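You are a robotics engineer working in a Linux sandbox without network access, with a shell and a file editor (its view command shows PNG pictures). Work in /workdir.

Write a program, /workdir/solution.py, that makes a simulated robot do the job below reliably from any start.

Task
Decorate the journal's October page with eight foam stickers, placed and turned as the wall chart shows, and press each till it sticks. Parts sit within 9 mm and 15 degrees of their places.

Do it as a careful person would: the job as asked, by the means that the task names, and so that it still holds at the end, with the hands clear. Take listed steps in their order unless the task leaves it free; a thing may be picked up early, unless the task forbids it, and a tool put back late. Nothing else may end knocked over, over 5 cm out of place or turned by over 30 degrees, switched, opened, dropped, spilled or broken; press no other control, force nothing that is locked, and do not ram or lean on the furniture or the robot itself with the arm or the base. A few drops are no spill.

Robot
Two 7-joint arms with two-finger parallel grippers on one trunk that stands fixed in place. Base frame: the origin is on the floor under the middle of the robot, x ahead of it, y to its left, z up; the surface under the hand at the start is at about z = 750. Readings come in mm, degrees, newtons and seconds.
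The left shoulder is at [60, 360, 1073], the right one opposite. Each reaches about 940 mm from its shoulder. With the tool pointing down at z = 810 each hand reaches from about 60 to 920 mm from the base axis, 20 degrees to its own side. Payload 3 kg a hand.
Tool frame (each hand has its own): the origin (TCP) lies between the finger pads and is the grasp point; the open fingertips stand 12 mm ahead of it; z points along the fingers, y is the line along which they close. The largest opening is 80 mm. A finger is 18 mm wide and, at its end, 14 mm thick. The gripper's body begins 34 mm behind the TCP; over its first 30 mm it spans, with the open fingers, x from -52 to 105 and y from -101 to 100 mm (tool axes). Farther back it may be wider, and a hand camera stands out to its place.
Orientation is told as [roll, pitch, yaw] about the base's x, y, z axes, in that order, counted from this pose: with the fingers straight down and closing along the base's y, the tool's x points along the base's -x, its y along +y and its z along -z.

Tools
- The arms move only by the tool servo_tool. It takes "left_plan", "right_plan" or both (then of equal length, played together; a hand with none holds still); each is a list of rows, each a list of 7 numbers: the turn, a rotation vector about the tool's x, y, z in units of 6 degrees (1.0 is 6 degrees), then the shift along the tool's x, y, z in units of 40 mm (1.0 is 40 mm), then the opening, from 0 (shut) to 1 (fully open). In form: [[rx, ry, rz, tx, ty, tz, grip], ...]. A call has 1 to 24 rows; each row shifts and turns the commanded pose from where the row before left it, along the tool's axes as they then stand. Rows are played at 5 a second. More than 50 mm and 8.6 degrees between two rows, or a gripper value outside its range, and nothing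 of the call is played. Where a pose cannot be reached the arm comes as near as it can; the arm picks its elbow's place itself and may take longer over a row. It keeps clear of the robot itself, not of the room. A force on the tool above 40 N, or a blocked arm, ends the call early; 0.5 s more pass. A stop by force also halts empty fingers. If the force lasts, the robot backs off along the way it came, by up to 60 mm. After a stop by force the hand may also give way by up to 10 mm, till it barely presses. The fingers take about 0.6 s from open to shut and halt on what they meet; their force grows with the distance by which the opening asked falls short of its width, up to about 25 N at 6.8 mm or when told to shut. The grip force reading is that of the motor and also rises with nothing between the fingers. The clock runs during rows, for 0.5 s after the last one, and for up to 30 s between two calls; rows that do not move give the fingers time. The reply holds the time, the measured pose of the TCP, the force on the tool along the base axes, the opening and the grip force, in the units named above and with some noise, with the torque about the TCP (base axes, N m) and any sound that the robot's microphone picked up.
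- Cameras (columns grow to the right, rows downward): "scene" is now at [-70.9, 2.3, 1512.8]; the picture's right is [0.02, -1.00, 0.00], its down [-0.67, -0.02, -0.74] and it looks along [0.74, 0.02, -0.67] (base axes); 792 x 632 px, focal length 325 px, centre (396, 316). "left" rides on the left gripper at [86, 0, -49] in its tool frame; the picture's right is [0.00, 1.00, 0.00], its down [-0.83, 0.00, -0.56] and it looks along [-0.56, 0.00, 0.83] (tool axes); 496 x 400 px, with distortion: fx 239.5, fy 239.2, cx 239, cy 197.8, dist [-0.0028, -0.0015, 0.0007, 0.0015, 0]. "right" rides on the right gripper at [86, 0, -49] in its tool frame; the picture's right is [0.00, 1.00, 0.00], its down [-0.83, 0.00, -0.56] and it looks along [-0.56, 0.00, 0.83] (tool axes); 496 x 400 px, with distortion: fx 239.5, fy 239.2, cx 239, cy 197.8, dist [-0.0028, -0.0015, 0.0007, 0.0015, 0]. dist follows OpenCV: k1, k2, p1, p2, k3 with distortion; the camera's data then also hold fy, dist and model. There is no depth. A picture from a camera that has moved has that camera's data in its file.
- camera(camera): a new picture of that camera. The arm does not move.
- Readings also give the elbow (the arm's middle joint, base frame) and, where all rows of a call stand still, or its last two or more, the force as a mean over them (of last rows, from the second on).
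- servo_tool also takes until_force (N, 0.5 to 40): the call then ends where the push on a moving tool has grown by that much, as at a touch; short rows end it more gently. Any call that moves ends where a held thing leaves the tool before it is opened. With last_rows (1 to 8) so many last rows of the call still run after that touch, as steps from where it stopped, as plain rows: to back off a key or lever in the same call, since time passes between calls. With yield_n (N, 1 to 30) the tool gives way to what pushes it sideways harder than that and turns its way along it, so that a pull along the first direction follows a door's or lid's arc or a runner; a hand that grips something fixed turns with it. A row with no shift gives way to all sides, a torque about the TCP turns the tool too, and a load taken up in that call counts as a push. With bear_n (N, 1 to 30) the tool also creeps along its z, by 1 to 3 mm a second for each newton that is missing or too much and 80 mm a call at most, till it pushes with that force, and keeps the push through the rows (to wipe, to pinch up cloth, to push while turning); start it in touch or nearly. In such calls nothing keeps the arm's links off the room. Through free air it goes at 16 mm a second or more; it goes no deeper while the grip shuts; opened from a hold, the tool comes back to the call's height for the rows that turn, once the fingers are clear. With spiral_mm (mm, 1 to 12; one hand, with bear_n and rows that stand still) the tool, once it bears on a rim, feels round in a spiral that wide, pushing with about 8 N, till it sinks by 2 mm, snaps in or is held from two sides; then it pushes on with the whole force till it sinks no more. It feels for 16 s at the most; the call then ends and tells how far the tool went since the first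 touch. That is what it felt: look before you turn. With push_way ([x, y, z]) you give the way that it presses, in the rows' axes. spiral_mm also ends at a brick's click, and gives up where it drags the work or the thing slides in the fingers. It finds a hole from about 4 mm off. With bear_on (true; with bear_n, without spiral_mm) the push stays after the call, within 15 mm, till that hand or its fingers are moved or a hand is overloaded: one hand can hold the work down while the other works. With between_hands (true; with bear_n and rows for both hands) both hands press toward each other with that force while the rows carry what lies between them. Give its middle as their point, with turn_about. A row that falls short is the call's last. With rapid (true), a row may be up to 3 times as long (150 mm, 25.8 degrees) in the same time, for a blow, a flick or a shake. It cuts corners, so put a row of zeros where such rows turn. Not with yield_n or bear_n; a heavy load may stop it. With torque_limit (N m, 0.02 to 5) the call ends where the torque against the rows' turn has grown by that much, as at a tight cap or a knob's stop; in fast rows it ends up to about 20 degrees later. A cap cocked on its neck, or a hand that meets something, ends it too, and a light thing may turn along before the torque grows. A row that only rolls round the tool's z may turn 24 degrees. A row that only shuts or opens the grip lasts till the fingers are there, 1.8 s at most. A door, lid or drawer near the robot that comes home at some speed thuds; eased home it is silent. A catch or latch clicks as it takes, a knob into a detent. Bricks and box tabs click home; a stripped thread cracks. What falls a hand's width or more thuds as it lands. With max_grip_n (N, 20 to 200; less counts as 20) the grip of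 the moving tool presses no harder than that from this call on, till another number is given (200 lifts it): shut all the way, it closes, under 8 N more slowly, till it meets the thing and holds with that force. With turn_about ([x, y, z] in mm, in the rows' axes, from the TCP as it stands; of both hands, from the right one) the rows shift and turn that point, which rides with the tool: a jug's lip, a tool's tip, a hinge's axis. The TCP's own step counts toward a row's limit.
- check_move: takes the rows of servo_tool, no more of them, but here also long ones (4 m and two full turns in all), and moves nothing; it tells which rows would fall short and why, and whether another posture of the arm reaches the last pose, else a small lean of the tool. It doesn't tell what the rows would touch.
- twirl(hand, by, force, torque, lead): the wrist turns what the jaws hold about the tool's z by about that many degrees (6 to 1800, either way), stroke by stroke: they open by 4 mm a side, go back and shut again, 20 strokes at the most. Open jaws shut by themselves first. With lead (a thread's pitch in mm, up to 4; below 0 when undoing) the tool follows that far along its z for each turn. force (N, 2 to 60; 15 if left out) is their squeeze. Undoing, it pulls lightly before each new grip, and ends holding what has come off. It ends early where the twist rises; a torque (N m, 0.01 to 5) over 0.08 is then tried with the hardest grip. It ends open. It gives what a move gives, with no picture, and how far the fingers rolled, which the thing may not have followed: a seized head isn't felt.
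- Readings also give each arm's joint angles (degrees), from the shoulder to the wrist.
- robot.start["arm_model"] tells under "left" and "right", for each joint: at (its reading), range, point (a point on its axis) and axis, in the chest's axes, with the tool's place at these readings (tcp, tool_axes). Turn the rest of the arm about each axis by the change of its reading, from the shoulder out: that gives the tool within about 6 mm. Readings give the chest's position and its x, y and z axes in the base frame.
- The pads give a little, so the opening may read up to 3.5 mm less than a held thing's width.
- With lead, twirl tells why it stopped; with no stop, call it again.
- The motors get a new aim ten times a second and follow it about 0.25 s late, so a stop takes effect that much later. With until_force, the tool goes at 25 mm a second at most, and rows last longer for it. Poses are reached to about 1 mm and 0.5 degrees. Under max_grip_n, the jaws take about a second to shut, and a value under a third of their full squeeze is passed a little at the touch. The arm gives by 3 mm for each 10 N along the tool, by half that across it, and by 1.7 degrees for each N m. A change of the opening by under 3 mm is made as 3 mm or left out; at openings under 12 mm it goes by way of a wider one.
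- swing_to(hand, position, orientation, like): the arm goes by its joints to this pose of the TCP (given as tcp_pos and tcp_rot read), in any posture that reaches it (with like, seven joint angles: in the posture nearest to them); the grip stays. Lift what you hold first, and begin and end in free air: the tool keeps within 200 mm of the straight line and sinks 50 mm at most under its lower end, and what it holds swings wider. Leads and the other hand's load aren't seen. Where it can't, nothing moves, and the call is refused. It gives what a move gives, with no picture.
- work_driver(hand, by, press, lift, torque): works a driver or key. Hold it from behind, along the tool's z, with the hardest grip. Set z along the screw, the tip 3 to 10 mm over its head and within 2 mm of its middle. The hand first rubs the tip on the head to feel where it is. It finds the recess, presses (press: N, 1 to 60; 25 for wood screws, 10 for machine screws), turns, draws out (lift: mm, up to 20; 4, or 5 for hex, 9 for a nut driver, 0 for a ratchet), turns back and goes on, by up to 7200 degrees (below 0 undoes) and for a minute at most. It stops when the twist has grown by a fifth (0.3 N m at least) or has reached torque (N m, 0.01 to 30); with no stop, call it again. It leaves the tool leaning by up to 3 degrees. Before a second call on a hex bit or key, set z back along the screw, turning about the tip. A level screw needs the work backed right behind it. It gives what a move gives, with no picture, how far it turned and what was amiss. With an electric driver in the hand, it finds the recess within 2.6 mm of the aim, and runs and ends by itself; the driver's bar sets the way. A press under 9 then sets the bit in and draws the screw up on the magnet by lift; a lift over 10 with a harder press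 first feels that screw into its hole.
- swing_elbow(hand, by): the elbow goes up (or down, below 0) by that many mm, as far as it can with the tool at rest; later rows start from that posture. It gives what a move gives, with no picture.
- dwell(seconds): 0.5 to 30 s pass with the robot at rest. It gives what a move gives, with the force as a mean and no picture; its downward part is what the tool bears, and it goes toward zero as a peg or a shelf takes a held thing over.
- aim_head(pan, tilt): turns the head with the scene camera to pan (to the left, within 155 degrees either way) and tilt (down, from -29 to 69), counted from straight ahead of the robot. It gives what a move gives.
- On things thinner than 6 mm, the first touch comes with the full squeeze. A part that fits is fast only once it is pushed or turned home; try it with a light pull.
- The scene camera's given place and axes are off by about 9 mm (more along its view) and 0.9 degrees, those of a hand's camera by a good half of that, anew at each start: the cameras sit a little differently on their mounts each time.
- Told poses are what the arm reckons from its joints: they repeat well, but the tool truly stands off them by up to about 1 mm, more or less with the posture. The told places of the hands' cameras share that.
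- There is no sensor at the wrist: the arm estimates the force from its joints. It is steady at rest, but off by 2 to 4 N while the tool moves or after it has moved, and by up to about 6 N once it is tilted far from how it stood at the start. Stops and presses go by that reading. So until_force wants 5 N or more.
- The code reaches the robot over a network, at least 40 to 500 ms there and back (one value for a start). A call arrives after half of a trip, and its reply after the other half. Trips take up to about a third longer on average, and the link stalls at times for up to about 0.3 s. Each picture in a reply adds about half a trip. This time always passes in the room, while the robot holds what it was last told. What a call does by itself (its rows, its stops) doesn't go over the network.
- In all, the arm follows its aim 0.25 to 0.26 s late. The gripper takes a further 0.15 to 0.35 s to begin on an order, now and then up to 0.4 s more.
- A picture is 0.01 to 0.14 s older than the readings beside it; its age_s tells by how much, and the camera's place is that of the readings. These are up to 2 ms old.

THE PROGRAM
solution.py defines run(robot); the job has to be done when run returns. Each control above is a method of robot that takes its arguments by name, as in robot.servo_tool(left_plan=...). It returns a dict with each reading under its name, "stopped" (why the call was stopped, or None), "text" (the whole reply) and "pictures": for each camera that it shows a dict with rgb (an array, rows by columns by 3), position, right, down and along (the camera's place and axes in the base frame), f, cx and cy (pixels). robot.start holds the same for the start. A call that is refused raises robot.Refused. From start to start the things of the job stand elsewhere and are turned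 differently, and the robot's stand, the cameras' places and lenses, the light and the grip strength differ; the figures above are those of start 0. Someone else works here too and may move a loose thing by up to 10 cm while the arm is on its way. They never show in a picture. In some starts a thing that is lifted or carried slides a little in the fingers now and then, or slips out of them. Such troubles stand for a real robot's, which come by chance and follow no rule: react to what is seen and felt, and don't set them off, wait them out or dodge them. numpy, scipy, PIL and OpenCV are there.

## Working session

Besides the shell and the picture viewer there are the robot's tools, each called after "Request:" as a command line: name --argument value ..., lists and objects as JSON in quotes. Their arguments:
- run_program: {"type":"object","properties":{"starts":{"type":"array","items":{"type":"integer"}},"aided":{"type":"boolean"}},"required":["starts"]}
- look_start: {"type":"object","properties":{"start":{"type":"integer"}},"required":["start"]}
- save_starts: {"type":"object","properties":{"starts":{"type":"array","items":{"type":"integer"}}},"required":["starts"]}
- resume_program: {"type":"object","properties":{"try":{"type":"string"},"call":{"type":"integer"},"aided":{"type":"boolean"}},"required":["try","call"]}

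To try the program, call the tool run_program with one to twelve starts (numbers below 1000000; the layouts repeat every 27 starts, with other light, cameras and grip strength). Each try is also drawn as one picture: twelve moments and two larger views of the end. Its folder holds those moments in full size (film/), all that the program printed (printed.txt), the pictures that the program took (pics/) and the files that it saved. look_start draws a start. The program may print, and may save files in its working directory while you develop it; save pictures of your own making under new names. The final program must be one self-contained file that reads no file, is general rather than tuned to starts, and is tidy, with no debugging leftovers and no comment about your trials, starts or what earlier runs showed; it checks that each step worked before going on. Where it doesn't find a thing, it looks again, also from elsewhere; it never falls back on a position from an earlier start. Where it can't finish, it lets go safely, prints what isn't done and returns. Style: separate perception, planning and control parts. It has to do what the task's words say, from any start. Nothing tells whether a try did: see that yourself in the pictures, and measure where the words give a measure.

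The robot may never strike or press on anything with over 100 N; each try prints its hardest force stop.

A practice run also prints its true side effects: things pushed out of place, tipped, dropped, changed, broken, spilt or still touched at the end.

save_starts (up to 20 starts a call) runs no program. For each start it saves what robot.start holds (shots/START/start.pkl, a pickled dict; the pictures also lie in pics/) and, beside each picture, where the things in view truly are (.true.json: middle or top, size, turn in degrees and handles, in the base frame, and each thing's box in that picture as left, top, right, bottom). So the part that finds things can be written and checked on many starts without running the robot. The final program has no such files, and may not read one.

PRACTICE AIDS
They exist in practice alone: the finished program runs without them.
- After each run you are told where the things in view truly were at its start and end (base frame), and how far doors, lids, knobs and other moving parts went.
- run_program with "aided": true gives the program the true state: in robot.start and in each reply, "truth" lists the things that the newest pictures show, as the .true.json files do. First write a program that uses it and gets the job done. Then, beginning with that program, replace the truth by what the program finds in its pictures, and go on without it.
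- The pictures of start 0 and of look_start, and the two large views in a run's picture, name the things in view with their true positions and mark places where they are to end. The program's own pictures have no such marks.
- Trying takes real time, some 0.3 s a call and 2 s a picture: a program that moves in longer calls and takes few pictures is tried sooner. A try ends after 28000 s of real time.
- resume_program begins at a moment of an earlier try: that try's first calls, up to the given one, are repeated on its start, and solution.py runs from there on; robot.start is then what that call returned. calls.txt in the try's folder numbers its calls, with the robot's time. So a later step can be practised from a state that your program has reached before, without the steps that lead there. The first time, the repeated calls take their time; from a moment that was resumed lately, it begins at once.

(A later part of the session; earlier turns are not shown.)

```bash
cd /workdir && cat parts/p0* parts/p1* parts/p2*
```

```text
"""Decorate the journal's October page with foam stickers, as the wall chart shows.

The chart is read with a hand camera: it gives the look, outline and place of every sticker
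and the lettering by which the page is recognised. Each sticker is then found, gripped by its
edges, laid on the page and measured there. When all lie right, each is pressed with a felt force.

Lengths are in mm, angles in degrees, forces in N; places are in the base frame unless said
otherwise. The parts of this file: geometry, perception, planning, control, and the job.
"""

from collections import Counter
from dataclasses import dataclass
from functools import cached_property
from itertools import chain, product
from typing import NamedTuple

import cv2
import numpy as np
from scipy import ndimage
from scipy.optimize import least_squares
from scipy.spatial import cKDTree
from scipy.spatial.transform import Rotation

HANDS = ("left", "right")
STICKER_COUNT = 8

# The things of the job.
TABLE_Z = 750.0
PAGE_SIZE = np.array([210.0, 140.0])   # from bottom to top, and across
PAGE_Z = TABLE_Z + 7.0                 # face of the page
RAIL_Z = TABLE_Z + 28.0                # top of the rack's rails
RAIL_WIDTH = 12.0
RACK_FLOOR_Z = TABLE_Z + 8.0
THICKNESS = 4.0                        # of a sticker
BORDER = 1.5                           # white rim of a sticker around what is seen of its print

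# The gripper, in tool axes.
FULL_OPENING = 80.0
TIP_REACH = 12.0                       # fingertips ahead of the TCP
FINGER_HALF_WIDTH = 9.0
FINGER_THICKNESS = 14.0
CAMERA_AT = np.array([86.0, 0.0, -49.2])
CAMERA_SLANT = 34.2                    # between the camera's view and the fingers


class Failure(Exception):
    """A step could not be done; the text says why."""


class OutOfReach(Failure):
    """An arm could not get to a pose, though it met nothing."""


class Impasse(Failure):
    """There is no use in trying the step again before something else has changed."""


# ---------------------------------------------------------------------------------------------
# Geometry
# ---------------------------------------------------------------------------------------------

def wrapped(angle):
    return (angle + 180.0) % 360.0 - 180.0


def heading(angle):
    """Level unit vectors at these angles from the x axis."""
    return np.stack([np.cos(np.radians(angle)), np.sin(np.radians(angle))], -1)


def bearing(vector):
    return np.degrees(np.arctan2(vector[..., 1], vector[..., 0]))


def turned(points, angle):
    """Plane points turned about the origin; points and angles broadcast."""
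    points = np.asarray(points, float)
    cos, sin = np.cos(np.radians(angle)), np.sin(np.radians(angle))
    x, y = points[..., 0], points[..., 1]
    return np.stack([cos * x - sin * y, sin * x + cos * y], -1)


def at_height(points, z):
    points = np.asarray(points, float)
    return np.concatenate([points, np.broadcast_to(z, points.shape[:-1])[..., None]], -1)


def unit(vectors):
    return vectors / np.maximum(np.linalg.norm(vectors, axis=-1, keepdims=True), 1e-9)


def grid(xs, ys):
    """All pairs of the two, indexed [x, y]."""
    return np.stack(np.meshgrid(xs, ys, indexing="ij"), -1)


def disc(diameter):
    return cv2.getStructuringElement(cv2.MORPH_ELLIPSE, (int(diameter) | 1,) * 2)


class Place(NamedTuple):
    """Where a flat thing lies: the middle of its face, its turn, and how it then leans.

    The thing's own x axis points to its top as the chart shows it, its y axis to its left.
    Its lean is a level rotation vector.
    """
    x: float
    y: float
    z: float
    turn: float
    lean_x: float = 0.0
    lean_y: float = 0.0

    @property
    def xy(self):
        return np.array([self.x, self.y])

    @property
    def lean(self):
        return np.hypot(self.lean_x, self.lean_y)

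    @property
    def tipping(self):
        return Rotation.from_rotvec([self.lean_x, self.lean_y, 0.0], degrees=True).as_matrix()

    def on_face(self, offsets):
        """Points in space, from level offsets from the middle that lean with the thing."""
        return np.array(self[:3]) + offsets @ self.tipping[:, :2].T

    def outward(self, points):
        """Plane points in the thing's own axes -> in the axes that the place is given in."""
        return self.xy + turned(points, self.turn)

    def inward(self, points):
        return turned(np.asarray(points) - self.xy, -self.turn)

    def carrying(self, other):
        """The place of a thing that is given relative to this one."""
        return Place(*self.outward(other.xy), self.z + other.z, self.turn + other.turn)

    def relative_to(self, frame):
        return Place(*frame.inward(self.xy), self.z - frame.z, wrapped(self.turn - frame.turn))

    def offset_from(self, other):
        """Level distance and difference in turn."""
        return np.linalg.norm(self.xy - other.xy), abs(wrapped(self.turn - other.turn))


# A hand's pose is an array [x, y, z, yaw, tilt]: the TCP, the turn about the vertical, and the
# lean about the closing axis, which so stays level. A positive tilt raises the hand's camera.

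def tool_axes(poses):
    """Matrices whose columns are the tool's x, y and z axes."""
    yaw, tilt = np.radians(poses[..., 3]), np.radians(poses[..., 4])
    cos_y, sin_y, cos_t, sin_t = np.cos(yaw), np.sin(yaw), np.cos(tilt), np.sin(tilt)
    return np.stack([np.stack([-cos_y * cos_t, -sin_y * cos_t, sin_t], -1),
                     np.stack([-sin_y, cos_y, 0 * yaw], -1),
                     np.stack([-cos_y * sin_t, -sin_y * sin_t, -cos_t], -1)], -1)


def hand_place(pose):
    """The level frame that rides with a hand: its y axis is the closing axis."""
    return Place(*pose[:4])


def raised(pose, by):
    return pose + [0.0, 0.0, by, 0.0, 0.0]


def tip_depth(tilt):
    """How far the fingers' lowest edge lies under the TCP."""
    tilt = np.radians(np.abs(tilt))
    return TIP_REACH * np.cos(tilt) + FINGER_HALF_WIDTH * np.sin(tilt)


def box_corners(low, high):
    return np.array(list(product(*zip(low, high))), float)


# ---------------------------------------------------------------------------------------------
# Perception: pictures
# ---------------------------------------------------------------------------------------------

class View:
    """A picture of a hand camera, with the pose of the tool that it was taken from."""

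    def __init__(self, picture, opening, mount):
        """mount: how the camera sits off its told place; a shift in tool axes, and a roll."""
        self.picture, self.opening = picture, opening
        self.rgb = np.asarray(picture["rgb"], np.float32)
        self.lens = np.array([[picture["f"], 0, picture["cx"]],
                              [0, picture.get("fy", picture["f"]), picture["cy"]], [0, 0, 1]])
        self.distortion = np.array(picture.get("dist", np.zeros(5)), float)
        told = unit(np.array([picture["right"], picture["down"], picture["along"]], float))
        cos, sin = heading(CAMERA_SLANT)
        self.axes = told.T @ [[0, 1, 0], [-cos, 0, -sin], [-sin, 0, cos]]
        self.tcp = picture["position"] - self.axes @ CAMERA_AT
        self.eye = self.from_tool(CAMERA_AT + mount[:3])
        self.camera_axes = Rotation.from_euler("z", mount[3], degrees=True).as_matrix() @ told

    def with_mount(self, mount):
        return View(self.picture, self.opening, mount)

    def from_tool(self, points):
        return self.tcp + points @ self.axes.T

    def pixels(self, points):
        """Column and row of base-frame points; far outside for what lies beside or behind."""
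        local = (points - self.eye) @ self.camera_axes.T
        depth = np.maximum(local[..., 2], 0.3 * np.linalg.norm(local, axis=-1))
        x, y = local[..., 0] / depth, local[..., 1] / depth
        k1, k2, p1, p2, k3 = self.distortion
        r2 = np.minimum(x * x + y * y, 2.0)
        gain = 1 + r2 * (k1 + r2 * (k2 + r2 * k3))
        x, y = (x * gain + 2 * p1 * x * y + p2 * (r2 + 2 * x * x),
                y * gain + 2 * p2 * x * y + p1 * (r2 + 2 * y * y))
        pixels = np.stack([x, y], -1) * np.diag(self.lens)[:2] + self.lens[:2, 2]
        return np.where(local[..., 2:] > 0, pixels, -1e4)

    def rays(self, pixels):
        """Base-frame directions of pixels, of length 1 along the camera's view."""
        flat = cv2.undistortPoints(np.asarray(pixels, float).reshape(-1, 1, 2), self.lens,
                                   self.distortion)
        return at_height(flat[:, 0], 1.0) @ self.camera_axes

    def on_level(self, pixels, z):
        rays = self.rays(pixels)
        return (self.eye + rays * (z - self.eye[2]) / np.minimum(rays[:, 2:], -1e-3))[:, :2]

    def sample(self, layer, points):
        """Values of a layer of the picture at a two-dimensional array of base-frame points."""
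        return cv2.remap(layer, self.pixels(points).astype(np.float32), None, cv2.INTER_LINEAR)

    @cached_property
    def free(self):
        """1 where the hand's own fingers don't hide the scene."""
        free = np.ones(self.rgb.shape[:2], np.float32)
        inner = self.opening / 2
        pad = box_corners((-9.5, inner - 0.5, -11), (9.5, inner + 15, TIP_REACH + 0.5))
        shank = np.r_[box_corners((-9.5, inner + 3, -8), (9.5, inner + 17, -8)),
                      box_corners((-11, inner - 1, -40), (11, inner + 27, -40))]
        for side, part in product((-1, 1), (pad, shank)):
            corners = self.pixels(self.from_tool(part * [1, side, 1]))
            cv2.fillConvexPoly(free, cv2.convexHull(np.round(corners).astype(np.int32)), 0.0)
        return free

    @cached_property
    def logs(self):
        """Logarithms of red, green and blue: shade and colour cast only add to them."""
        return np.log(cv2.GaussianBlur(self.rgb, (0, 0), 0.6) + 10.0)

    @cached_property
    def colour(self):
        """Red against green, yellow against blue, and brightness."""
        mix = np.float32([[1.0, -1.0, 0.0], [0.5, 0.5, -1.0], [0.2, 0.2, 0.2]])
        return self.logs @ mix.T

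    @cached_property
    def tint(self):
        """Colour without brightness, which the edges of shadows hardly change."""
        return self.colour[..., :2].copy()

    @cached_property
    def ink(self):
        """How much darker than their surroundings thin strokes are."""
        ink = cv2.morphologyEx(self.logs[..., :2].mean(2), cv2.MORPH_BLACKHAT, disc(11))
        return cv2.GaussianBlur(ink, (0, 0), 0.7)


def first_edge(profile):
    """Where a profile that starts on a light ground first drops, to a fraction of a pixel."""
    drops = np.maximum(-np.diff(np.log(profile + 10.0)), 0.0)
    peak = int(np.argmax(drops > 0.4 * drops.max()))
    while peak + 1 < len(drops) and drops[peak + 1] > drops[peak]:
        peak += 1
    around = np.arange(max(peak - 2, 0), min(peak + 2, len(drops)))
    return np.average(around + 0.5, weights=np.maximum(-np.diff(profile)[around], 1e-6))


def pad_marks(view, side):
    """Column of a black pad's innermost bump and row of its front edge, or None.

    The fingers must be open and seen against something evenly light.
    """
    grey = cv2.GaussianBlur(view.rgb.mean(2), (0, 0), 0.6)
    middle = view.pixels(view.from_tool(np.array([0.0, side * (view.opening / 2 + 3), 2.0])))
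    left, top = np.maximum(np.round(middle - 55).astype(int), 0)
    window = grey[top:top + 110, left:left + 110]
    black, light = np.percentile(window, [4, 70])
    dark = (window < black + 0.3 * (light - black)).astype(np.uint8)
    count, labels, stats, _ = cv2.connectedComponentsWithStats(
        cv2.morphologyEx(dark, cv2.MORPH_OPEN, disc(7)))
    if light < 2 * black or count < 2:
        return None
    rows, columns = np.nonzero(labels == 1 + np.argmax(stats[1:, cv2.CC_STAT_AREA]))
    rows, columns = rows + top, columns + left
    if not 1000 < len(rows) < 5000:
        return None
    front, start = rows.min(), side * (np.min(side * columns) - 12)
    across = grey[front + 14:front + 30, start + side * np.arange(20)]
    bump = np.sort([first_edge(profile) for profile in across])[2:8].mean()
    front_column = int(np.median(columns[rows <= front + 2]))
    along = grey[front - 8:front + 6, front_column - 4:front_column + 5].mean(1)
    ground = np.r_[across[:, :4].ravel(), along[:3]]
    if np.ptp(ground) > 0.2 * ground.mean():
        return None
    return start + side * bump, front - 8 + first_edge(along)


PAD_BUMP = np.array([-6.0, -2.1, 4.0])     # tool axes; y counts from the half opening
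PAD_FRONT = np.array([9.0, 5.0, 9.3])


def measure_mount(view, marks):
    """How the camera truly sits on the hand, from where it sees the two pads; or None."""
    def misfit(mount):
        trial, errors = view.with_mount(mount), []
        for side, seen in marks.items():
            points = (np.array([PAD_BUMP, PAD_FRONT]) + [0, view.opening / 2, 0]) * [1, side, 1]
            errors.extend(np.diag(trial.pixels(view.from_tool(points))) - seen)
        return errors

    mount = least_squares(misfit, np.zeros(4)).x
    return mount if np.linalg.norm(mount[:3]) < 16 and abs(mount[3]) < 3 else None
```

```bash
cd /workdir && cat parts/p3* parts/p4* parts/p5*
```

```text
# ---------------------------------------------------------------------------------------------
# Perception: finding known flat pictures
# ---------------------------------------------------------------------------------------------

FINE = 2    # pixels per mm of the patterns cut from the chart


class Sighting(NamedTuple):
    place: Place
    score: float    # correlation with the pattern; 1 is a perfect match


def standardised(values):
    values = values - values.mean(0)
    return values.ravel() / max(np.linalg.norm(values), 1e-9)


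class Pattern:
    """A flat picture of known size, cut from the chart, that can be looked for in views."""

    def __init__(self, layer, sheet, mask, middle, least_score):
        """layer: name of the views' layer that sheet is from; middle: in pixels of sheet."""
        self.layer, self.least_score = layer, least_score
        self.sheet, self.mask, self.middle = np.atleast_3d(sheet), mask.astype(np.float32), middle
        self.points = (np.argwhere(mask) - middle) / FINE
        self.values = self.sheet[mask]
        self.radius = int(np.linalg.norm(self.points, axis=1).max()) + 2

    def stencil(self, turn):
        """The pattern so turned, at one pixel per mm: its mask and its standardised values."""
        span = np.arange(-self.radius, self.radius + 1)
        source = (self.middle + FINE * turned(grid(span, span), -turn))[..., ::-1]
        source = source.astype(np.float32)
        mask = cv2.remap(self.mask, source, None, cv2.INTER_LINEAR) > 0.5
        soft = cv2.GaussianBlur(self.sheet, (0, 0), FINE)
        values = np.atleast_3d(cv2.remap(soft, source, None, cv2.INTER_LINEAR))
        values[mask] = standardised(values[mask]).reshape(-1, values.shape[2])
        return mask.astype(np.float32), values * mask[..., None]

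    def search(self, view, around, reach, turn_range=180.0, squash=1.0, least_score=None):
        """The best sighting within reach of a place and in its plane, or None."""
        span = np.arange(-int(reach) - self.radius, int(reach) + self.radius + 1)
        points = around.on_face(grid(span, span))
        seen = view.sample(view.free, points) > 0.99
        if seen.sum() < 0.5 * len(self.points) / FINE ** 2:
            return None
        plan = np.atleast_3d(view.sample(getattr(view, self.layer), points))
        plan = (plan - np.median(plan[seen], 0)) * seen[..., None]
        plan = np.atleast_3d(cv2.GaussianBlur(plan, (0, 0), 0.8))
        channels, power = cv2.split(plan), np.sum(plan ** 2, 2)
        floor = 0.1 * self.values.var(0).sum()
        step = min(12.0, 200.0 / self.radius)
        peaks = []
        for turn in around.turn + step * np.arange(-(turn_range // step), turn_range // step + 1):
            mask, values = self.stencil(turn)
            area = mask.sum()
            sums = sum(cv2.matchTemplate(channel, mask, cv2.TM_CCORR) ** 2 for channel in channels)
            spread = cv2.matchTemplate(power, mask, cv2.TM_CCORR) - sums / area
            score = (cv2.matchTemplate(plan, values, cv2.TM_CCORR)
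                     / np.sqrt(np.maximum(spread, floor * area)))
            best = np.unravel_index(np.argmax(score), score.shape)
            middle = around.on_face(np.subtract(best, int(reach)))
            peaks.append((score[best], Place(*middle, turn, around.lean_x, around.lean_y)))
        peaks.sort(key=lambda peak: -peak[0])
        fits = [self.refine([view], place, squash=squash) for _, place in peaks[:3]]
        best = max(fits, key=lambda fit: fit.score)
        in_range = best.place.offset_from(around)[1] <= turn_range + step
        return best if in_range and best.score >= (least_score or self.least_score) else None

    def spread_out(self, place, view, squash):
        """The pattern's points at a place, narrowed along the viewing hand's closing axis."""
        points = turned(self.points[::2], place.turn)
        closing = view.axes[:2, 1]
        return place.on_face(points + np.outer(points @ closing, closing) * (squash - 1.0))[None]

    def refine(self, views, place, free=("x", "y", "turn"), squash=1.0):
        """Fit some fields of the place so that the pattern agrees best with all the views."""
        shown = [view.sample(view.free, self.spread_out(place, view, squash))[0] > 0.99
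                 for view in views]
        if min(part.mean() for part in shown) < 0.6:
            return Sighting(place, 0.0)
        wanted = np.concatenate([standardised(self.values[::2][part]) for part in shown])

        def observed(guess):
            return np.concatenate([standardised(view.sample(
                getattr(view, self.layer), self.spread_out(Place(*guess), view, squash))[0][part])
                for view, part in zip(views, shown)])

        steps = np.diag([0.4, 0.4, 0.4, 30.0 / self.radius, 2.0, 2.0])[np.isin(Place._fields, free)]
        guess = np.array(place, float)
        for _ in range(20):
            slopes = np.stack([observed(guess + s) - observed(guess - s) for s in steps], 1) / 2
            change = np.linalg.lstsq(slopes, wanted - observed(guess), rcond=None)[0]
            guess += np.clip(change, -3, 3) @ steps
            if np.abs(change).max() < 0.03:
                break
        guess[3] = wrapped(guess[3])
        return Sighting(Place(*guess), float(observed(guess) @ wanted) / len(views))


# ---------------------------------------------------------------------------------------------
# Perception: the wall chart
# ---------------------------------------------------------------------------------------------

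FRAME_MARGIN = 1.0    # from the page's edge to the middle of the line drawn around it


@dataclass(eq=False)
class Sticker:
    name: str
    pattern: Pattern
    outline: np.ndarray     # closely spaced points of its convex outline, in its own axes
    goal: Place             # relative to the page

    def lowest_at(self, place):
        """Height of the lowest point of its underside."""
        return place.on_face(turned(self.outline, place.turn))[:, 2].min() - THICKNESS


def sharpened_corners(corners, ink):
    """Corners of a four-sided frame, from lines fitted along the middle of its strokes."""
    lines, offsets = [], np.arange(-5, 5.01, 0.25)
    for start, end in zip(corners, np.roll(corners, -1, 0)):
        normal = turned(unit(end - start), 90)
        along = start + np.linspace(0.08, 0.92, 40)[:, None] * (end - start)
        across = (along[:, None] + offsets[:, None] * normal).astype(np.float32)
        depth = cv2.remap(ink, across, None, cv2.INTER_LINEAR)
        weight = np.maximum(depth - 0.5 * depth.max(1, keepdims=True), 1e-9)
        stroke = along + np.outer(weight @ offsets / weight.sum(1), normal)
        dx, dy, x, y = cv2.fitLine(np.float32(stroke), cv2.DIST_HUBER, 0.3, 0.01, 0.01).ravel()
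        lines.append(np.cross([x, y, 1], [x + dx, y + dy, 1]))
    crossings = np.cross(np.roll(lines, 1, 0), lines)
    return crossings[:, :2] / crossings[:, 2:]


def find_chart_frame(view):
    """Pixels of the corners of the page-shaped frame on the wall ahead, or None.

    Their order: bottom right, top right, top left, bottom left.
    """
    for level in (0.2, 0.14, 0.1, 0.07, 0.05):
        blank = (view.ink < level).astype(np.uint8)
        for contour in cv2.findContours(blank, cv2.RETR_LIST, cv2.CHAIN_APPROX_SIMPLE)[0]:
            hull = cv2.convexHull(contour)
            if not max(2500, 0.85 * cv2.contourArea(hull)) < cv2.contourArea(contour) < 1e5:
                continue
            corners = cv2.approxPolyDP(hull, 0.03 * cv2.arcLength(hull, True), True)[:, 0]
            if len(corners) != 4:
                continue
            corners = sharpened_corners(corners.astype(float), view.ink)
            rays = view.rays(corners)
            on_wall = rays[:, [2, 1]] / rays[:, :1]
            order = np.argsort(bearing(on_wall - on_wall.mean(0)))
            sides = np.linalg.norm(on_wall[order] - np.roll(on_wall[order], -1, 0), axis=1)
            if abs(sides[::2].sum() / sides[1::2].sum() - PAGE_SIZE[0] / PAGE_SIZE[1]) < 0.12:
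                return corners[order]
    return None


def triangulate(views, pixels):
    """The points that several views show at these pixels."""
    directions = unit(np.array([view.rays(seen) for view, seen in zip(views, pixels)]))
    across = np.eye(3) - directions[..., None] * directions[..., None, :]
    eyes = np.array([view.eye for view in views])[:, None, :, None]
    return np.linalg.solve(across.sum(0), (across @ eyes).sum(0))[..., 0]


def flattened(layer, corners):
    """What lies within the chart's frame, indexed by the page's own x and y."""
    rows, columns = (PAGE_SIZE * FINE).astype(int)
    low, high = -FRAME_MARGIN * FINE - 0.5, (PAGE_SIZE + FRAME_MARGIN) * FINE - 0.5
    target = np.float32([[low, low], [low, high[0]], [high[1], high[0]], [high[1], low]])
    warp = cv2.getPerspectiveTransform(np.float32(corners), target)
    return cv2.warpPerspective(layer, warp, (columns, rows), flags=cv2.INTER_CUBIC)


def printed_area(colour, ink):
    """Where the flattened chart differs from its bare, unevenly lit paper."""
    colour = cv2.GaussianBlur(colour, (0, 0), 0.5 * FINE)
    inside = np.zeros(ink.shape, bool)
    inside[3 * FINE:-3 * FINE, 3 * FINE:-3 * FINE] = True
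    tint = np.linalg.norm(colour[..., :2] - np.median(colour[..., :2], (0, 1)), axis=2)
    bold = ((tint > 0.15) | (ink > 0.2)).astype(np.uint8)
    bare = np.float32(inside & (cv2.dilate(bold, disc(6 * FINE)) == 0))
    weight = cv2.GaussianBlur(bare, (0, 0), 5 * FINE)[..., None] + 1e-12
    paper = cv2.GaussianBlur(colour * bare[..., None], (0, 0), 5 * FINE) / weight
    contrast = np.linalg.norm(colour - paper, axis=2)
    nearby = cv2.dilate(contrast, disc(3 * FINE))
    return inside & (contrast > np.maximum(0.075, 0.4 * np.minimum(nearby, 0.6)))


def convex_outline(points, margin):
    """Points about half a mm apart on the convex hull of some points, grown by a margin."""
    ring = margin * heading(np.arange(0.0, 360.0, 15.0))
    hull = cv2.convexHull(np.float32(points))[:, 0]
    hull = cv2.convexHull(np.float32(hull[:, None] + ring).reshape(-1, 2))[:, 0]
    loop = np.r_[hull, hull[:1]]
    run = np.r_[0, np.cumsum(np.linalg.norm(np.diff(loop, axis=0), axis=1))]
    stations = np.arange(0, run[-1], 0.5)
    return np.stack([np.interp(stations, run, loop[:, axis]) for axis in (0, 1)], 1)


def read_chart(view, corners):
    """The stickers, in reading order, and the page's lettering; None if they don't show well."""
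    colour, ink = flattened(view.colour, corners), flattened(view.ink, corners)
    page_middle = (np.array(ink.shape) - 1) / 2
    printed = printed_area(colour, ink)
    joined = cv2.morphologyEx(printed.astype(np.uint8), cv2.MORPH_CLOSE, disc(2.5 * FINE))
    shapes, count = ndimage.label(joined, np.ones((3, 3)))
    lettering, found = np.zeros(ink.shape, np.uint8), []
    for shape in (shapes == label for label in range(1, count + 1)):
        if ndimage.distance_transform_edt(shape).max() > 5 * FINE:
            found.append(ndimage.binary_fill_holes(shape))
        elif shape.sum() > 15 * FINE ** 2:
            lettering |= shape
    if len(found) != STICKER_COUNT or not lettering.any():
        return None
    stickers = []
    for shape in found:
        near = cv2.dilate(shape.astype(np.uint8), disc(8 * FINE)) > 0
        shape |= printed & near & (lettering == 0)
        middle = np.argwhere(shape).mean(0)
        mask = cv2.dilate(shape.astype(np.uint8), disc(2 * FINE)) > 0
        goal = Place(*(middle - page_middle) / FINE, THICKNESS, 0.0)
        down, across = PAGE_SIZE / 2 - goal.xy
        stickers.append(Sticker(
            f"the sticker for {across:.0f} mm from the page's left and {down:.0f} mm from its top",
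            Pattern("tint", colour[..., :2].copy(), mask, middle, least_score=0.75),
            convex_outline((np.argwhere(shape) - middle) / FINE, BORDER), goal))
    stickers.sort(key=lambda sticker: -sticker.goal.x - 0.3 * sticker.goal.y)
    beside_stickers = cv2.dilate(np.uint8(np.any(found, 0)), disc(8 * FINE)) > 0
    mask = (cv2.dilate(lettering, disc(7 * FINE)) > 0) & ~beside_stickers
    return stickers, Pattern("ink", ink, mask, page_middle, least_score=0.6)


# ---------------------------------------------------------------------------------------------
# Perception: the desk
# ---------------------------------------------------------------------------------------------

def stereo_points(views):
    """Points of the scene that the first view and its close neighbours agree upon."""
    def detail(view):
        surroundings = cv2.GaussianBlur(view.colour, (0, 0), 4.0)
        return view.colour - surroundings * np.float32([0.5, 0.5, 0.8])

    main, others = views[0], views[1:]
    size = main.rgb.shape[1::-1]
    reference, layers = detail(main), [np.dstack([detail(view), view.free]) for view in others]
    anchors = np.float32(size) * np.float32([[0.2, 0.2], [0.8, 0.2], [0.8, 0.7], [0.2, 0.7]])
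    levels = main.eye[2] - 1 / np.linspace(1 / (main.eye[2] - TABLE_Z + 30), 1 / 150.0, 80)
    costs = []
    for z in levels:
        on_level, misfits = at_height(main.on_level(anchors, z), z), []
        for view, layer in zip(others, layers):
            warp = cv2.getPerspectiveTransform(np.float32(view.pixels(on_level)), anchors)
            warped = cv2.warpPerspective(layer, warp, size)
            misfit = np.minimum(np.abs(warped[..., :3] - reference).sum(2), 0.4)
            misfit[warped[..., 3] < 0.99] = 0.4
            misfits.append(cv2.GaussianBlur(misfit, (0, 0), 2))
        costs.append(np.sort(misfits, 0)[:3].mean(0))
    costs = np.array(costs)
    best = costs.argmin(0)
    elsewhere = np.abs(np.arange(len(levels))[:, None, None] - best) > 3
    sure = costs.min(0) < 0.75 * np.where(elsewhere, costs, np.inf).min(0)
    sure &= (main.free > 0) & (ndimage.median_filter(best, 5) == best)
    rows, columns = np.nonzero(cv2.morphologyEx(np.uint8(sure), cv2.MORPH_OPEN, disc(3)))
    heights = levels[best[rows, columns]]
    return at_height(main.on_level(np.c_[columns, rows], heights[:, None]), heights)


class Obstacles:
    """What stands on the desk, as a field of distances to it."""

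    CELL = 4.0
    CORNER = np.array([280.0, -640.0, TABLE_Z])
    SHAPE = (200, 330, 66)

    def __init__(self, points):
        points = points[points[:, 2] > TABLE_Z + 23]
        if len(points):
            points = points[cKDTree(points).query_ball_point(points, 10, return_length=True) >= 25]
        tall = points[:, 2] > TABLE_Z + 75
        levels = TABLE_Z + self.CELL * np.arange(self.SHAPE[2])
        low = cv2.morphologyEx(self.heights_of(points[~tall]), cv2.MORPH_CLOSE, disc(9))
        solid = levels <= low[..., None]
        # A bunch of thin tall things counts as one block, as some of them may not have shown.
        # They fan out from their holder, so the block narrows downward.
        tops = self.heights_of(points[tall])
        bunches, count = ndimage.label(cv2.dilate(np.uint8(tops > TABLE_Z), disc(9)))
        for bunch in ((bunches == label) & (tops > TABLE_Z) for label in range(1, count + 1)):
            hull = cv2.convexHull(np.int32(np.argwhere(bunch)[:, ::-1]))
            block = cv2.fillConvexPoly(np.zeros(bunch.shape, np.uint8), hull, 1)
            depth = ndimage.distance_transform_edt(block) * self.CELL
            under_top = tops[bunch].max() - levels
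            narrowing = np.minimum(2.0 + 0.13 * under_top, 0.25 * depth.max())
            solid |= (under_top >= 0) & (depth[..., None] > narrowing)
        self.highest = levels[solid.any((0, 1))].max()
        self.field = np.float32(ndimage.distance_transform_edt(~solid) - 0.5) * self.CELL

    def heights_of(self, points):
        cells = np.round((points - self.CORNER) / self.CELL).astype(int)[:, :2]
        inside = np.all((cells >= 0) & (cells < self.SHAPE[:2]), 1)
        heights = np.full(self.SHAPE[:2], TABLE_Z, np.float32)
        np.maximum.at(heights, tuple(cells[inside].T), points[inside, 2])
        return heights

    def gap(self, points):
        cells = np.moveaxis((points - self.CORNER) / self.CELL, -1, 0)
        return ndimage.map_coordinates(self.field, cells, order=1, mode="nearest")


def green_patches(view):
    """Middles of rack-sized green areas on the desk, the largest first."""
    cell = 4.0
    ahead = view.on_level([view.lens[:2, 2]], RACK_FLOOR_Z)[0]
    plane = ahead + grid(np.arange(-300, 300, cell), np.arange(-400, 400, cell))
    points = at_height(plane, RACK_FLOOR_Z)
    seen = view.sample(view.free, points) > 0.99
    redness = view.sample(view.colour, points)[..., 0]
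    green = np.uint8(seen & (redness < np.median(redness[seen]) - 0.3))
    labels, count = ndimage.label(cv2.morphologyEx(green, cv2.MORPH_CLOSE, disc(11)))
    patches = sorted((plane[labels == label] for label in range(1, count + 1)), key=len)[::-1]
    return [(patch.min(0) + patch.max(0)) / 2 for patch in patches if len(patch) * cell ** 2 > 5000]


class Rack:
    """The rails, traced from the stickers that lie balanced and evenly spaced on them."""

    def __init__(self, places):
        middles = np.array([place.xy for place in places.values()])
        steps = (middles[:, None] - middles).reshape(-1, 2)
        steps = steps[np.abs(np.linalg.norm(steps, axis=1) - 60.0) < 15.0]
        turn = bearing(heading(4 * bearing(steps)).sum(0)) / 4
        self.place = Place(*middles.mean(0), RAIL_Z, turn)
        self.homes = {sticker: place.relative_to(self.place) for sticker, place in places.items()}
        outlines = [home.outward(sticker.outline) for sticker, home in self.homes.items()]
        middles = np.array([(outline.min(0) + outline.max(0)) / 2 for outline in outlines])
        self.rails, slots = (np.unique([row[np.abs(row - one) < 20].mean() for one in row])
                             for row in middles.T)
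        self.ends = slots[0] - 30.0, slots[-1] + 30.0
        self.other_slots = [slot for slot in grid(self.rails, slots).reshape(-1, 2)
                            if np.linalg.norm(middles - slot, axis=1).min() > 20]

    def follow(self, places):
        """Move the rack so that these stickers, which haven't been touched, lie at their homes."""
        homes = np.array([self.homes[sticker] for sticker in places])
        seen = np.array(list(places.values()))
        rod = np.array([[[10.0, 0.0]], [[-10.0, 0.0]]])
        before, after = ((rows[:, :2] + turned(rod, rows[:, 3])).reshape(-1, 2) @ [1, 1j]
                         for rows in (homes, seen))
        turn = np.angle(np.vdot(before - before.mean(), after - after.mean()), deg=True)
        self.place = Place(*(seen[:, :2] - turned(homes[:, :2], turn)).mean(0), RAIL_Z, turn)

    def covers(self, point):
        across, along = self.place.inward(point)
        return (self.rails[0] - 25 < across < self.rails[-1] + 25
                and self.ends[0] < along < self.ends[1])

    def beside_rails(self, point, room):
        """The nearest point that is so far from the sides of the rails."""
        across, along = self.place.inward(point)
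        rail = self.rails[np.abs(self.rails - across).argmin()]
        aside = np.copysign(max(abs(across - rail), RAIL_WIDTH / 2 + room), across - rail)
        return self.place.outward([rail + aside, along])

    def slopes(self):
        """The planes in which a sticker would lean against a rail."""
        return [Place(*self.place.outward([rail + side * 18.0, np.mean(self.ends)]), RAIL_Z - 5.0,
                      0.0, *turned([0.0, side * 40.0], self.place.turn))
                for rail, side in product(self.rails, (-1, 1))]

    def tops(self):
        """Points on the rails, and on the spare things that may lie in the other slots."""
        bars = grid(np.add.outer(self.rails, np.linspace(-0.5, 0.5, 5) * RAIL_WIDTH).ravel(),
                    np.arange(*self.ends, 3.0)).reshape(-1, 2)
        ring = 15.0 * heading(np.arange(0.0, 360.0, 10.0))
        return np.concatenate([at_height(self.place.outward(bars), RAIL_Z)] + [
            at_height(self.place.outward(slot + ring), RAIL_Z + THICKNESS)
            for slot in self.other_slots])
```

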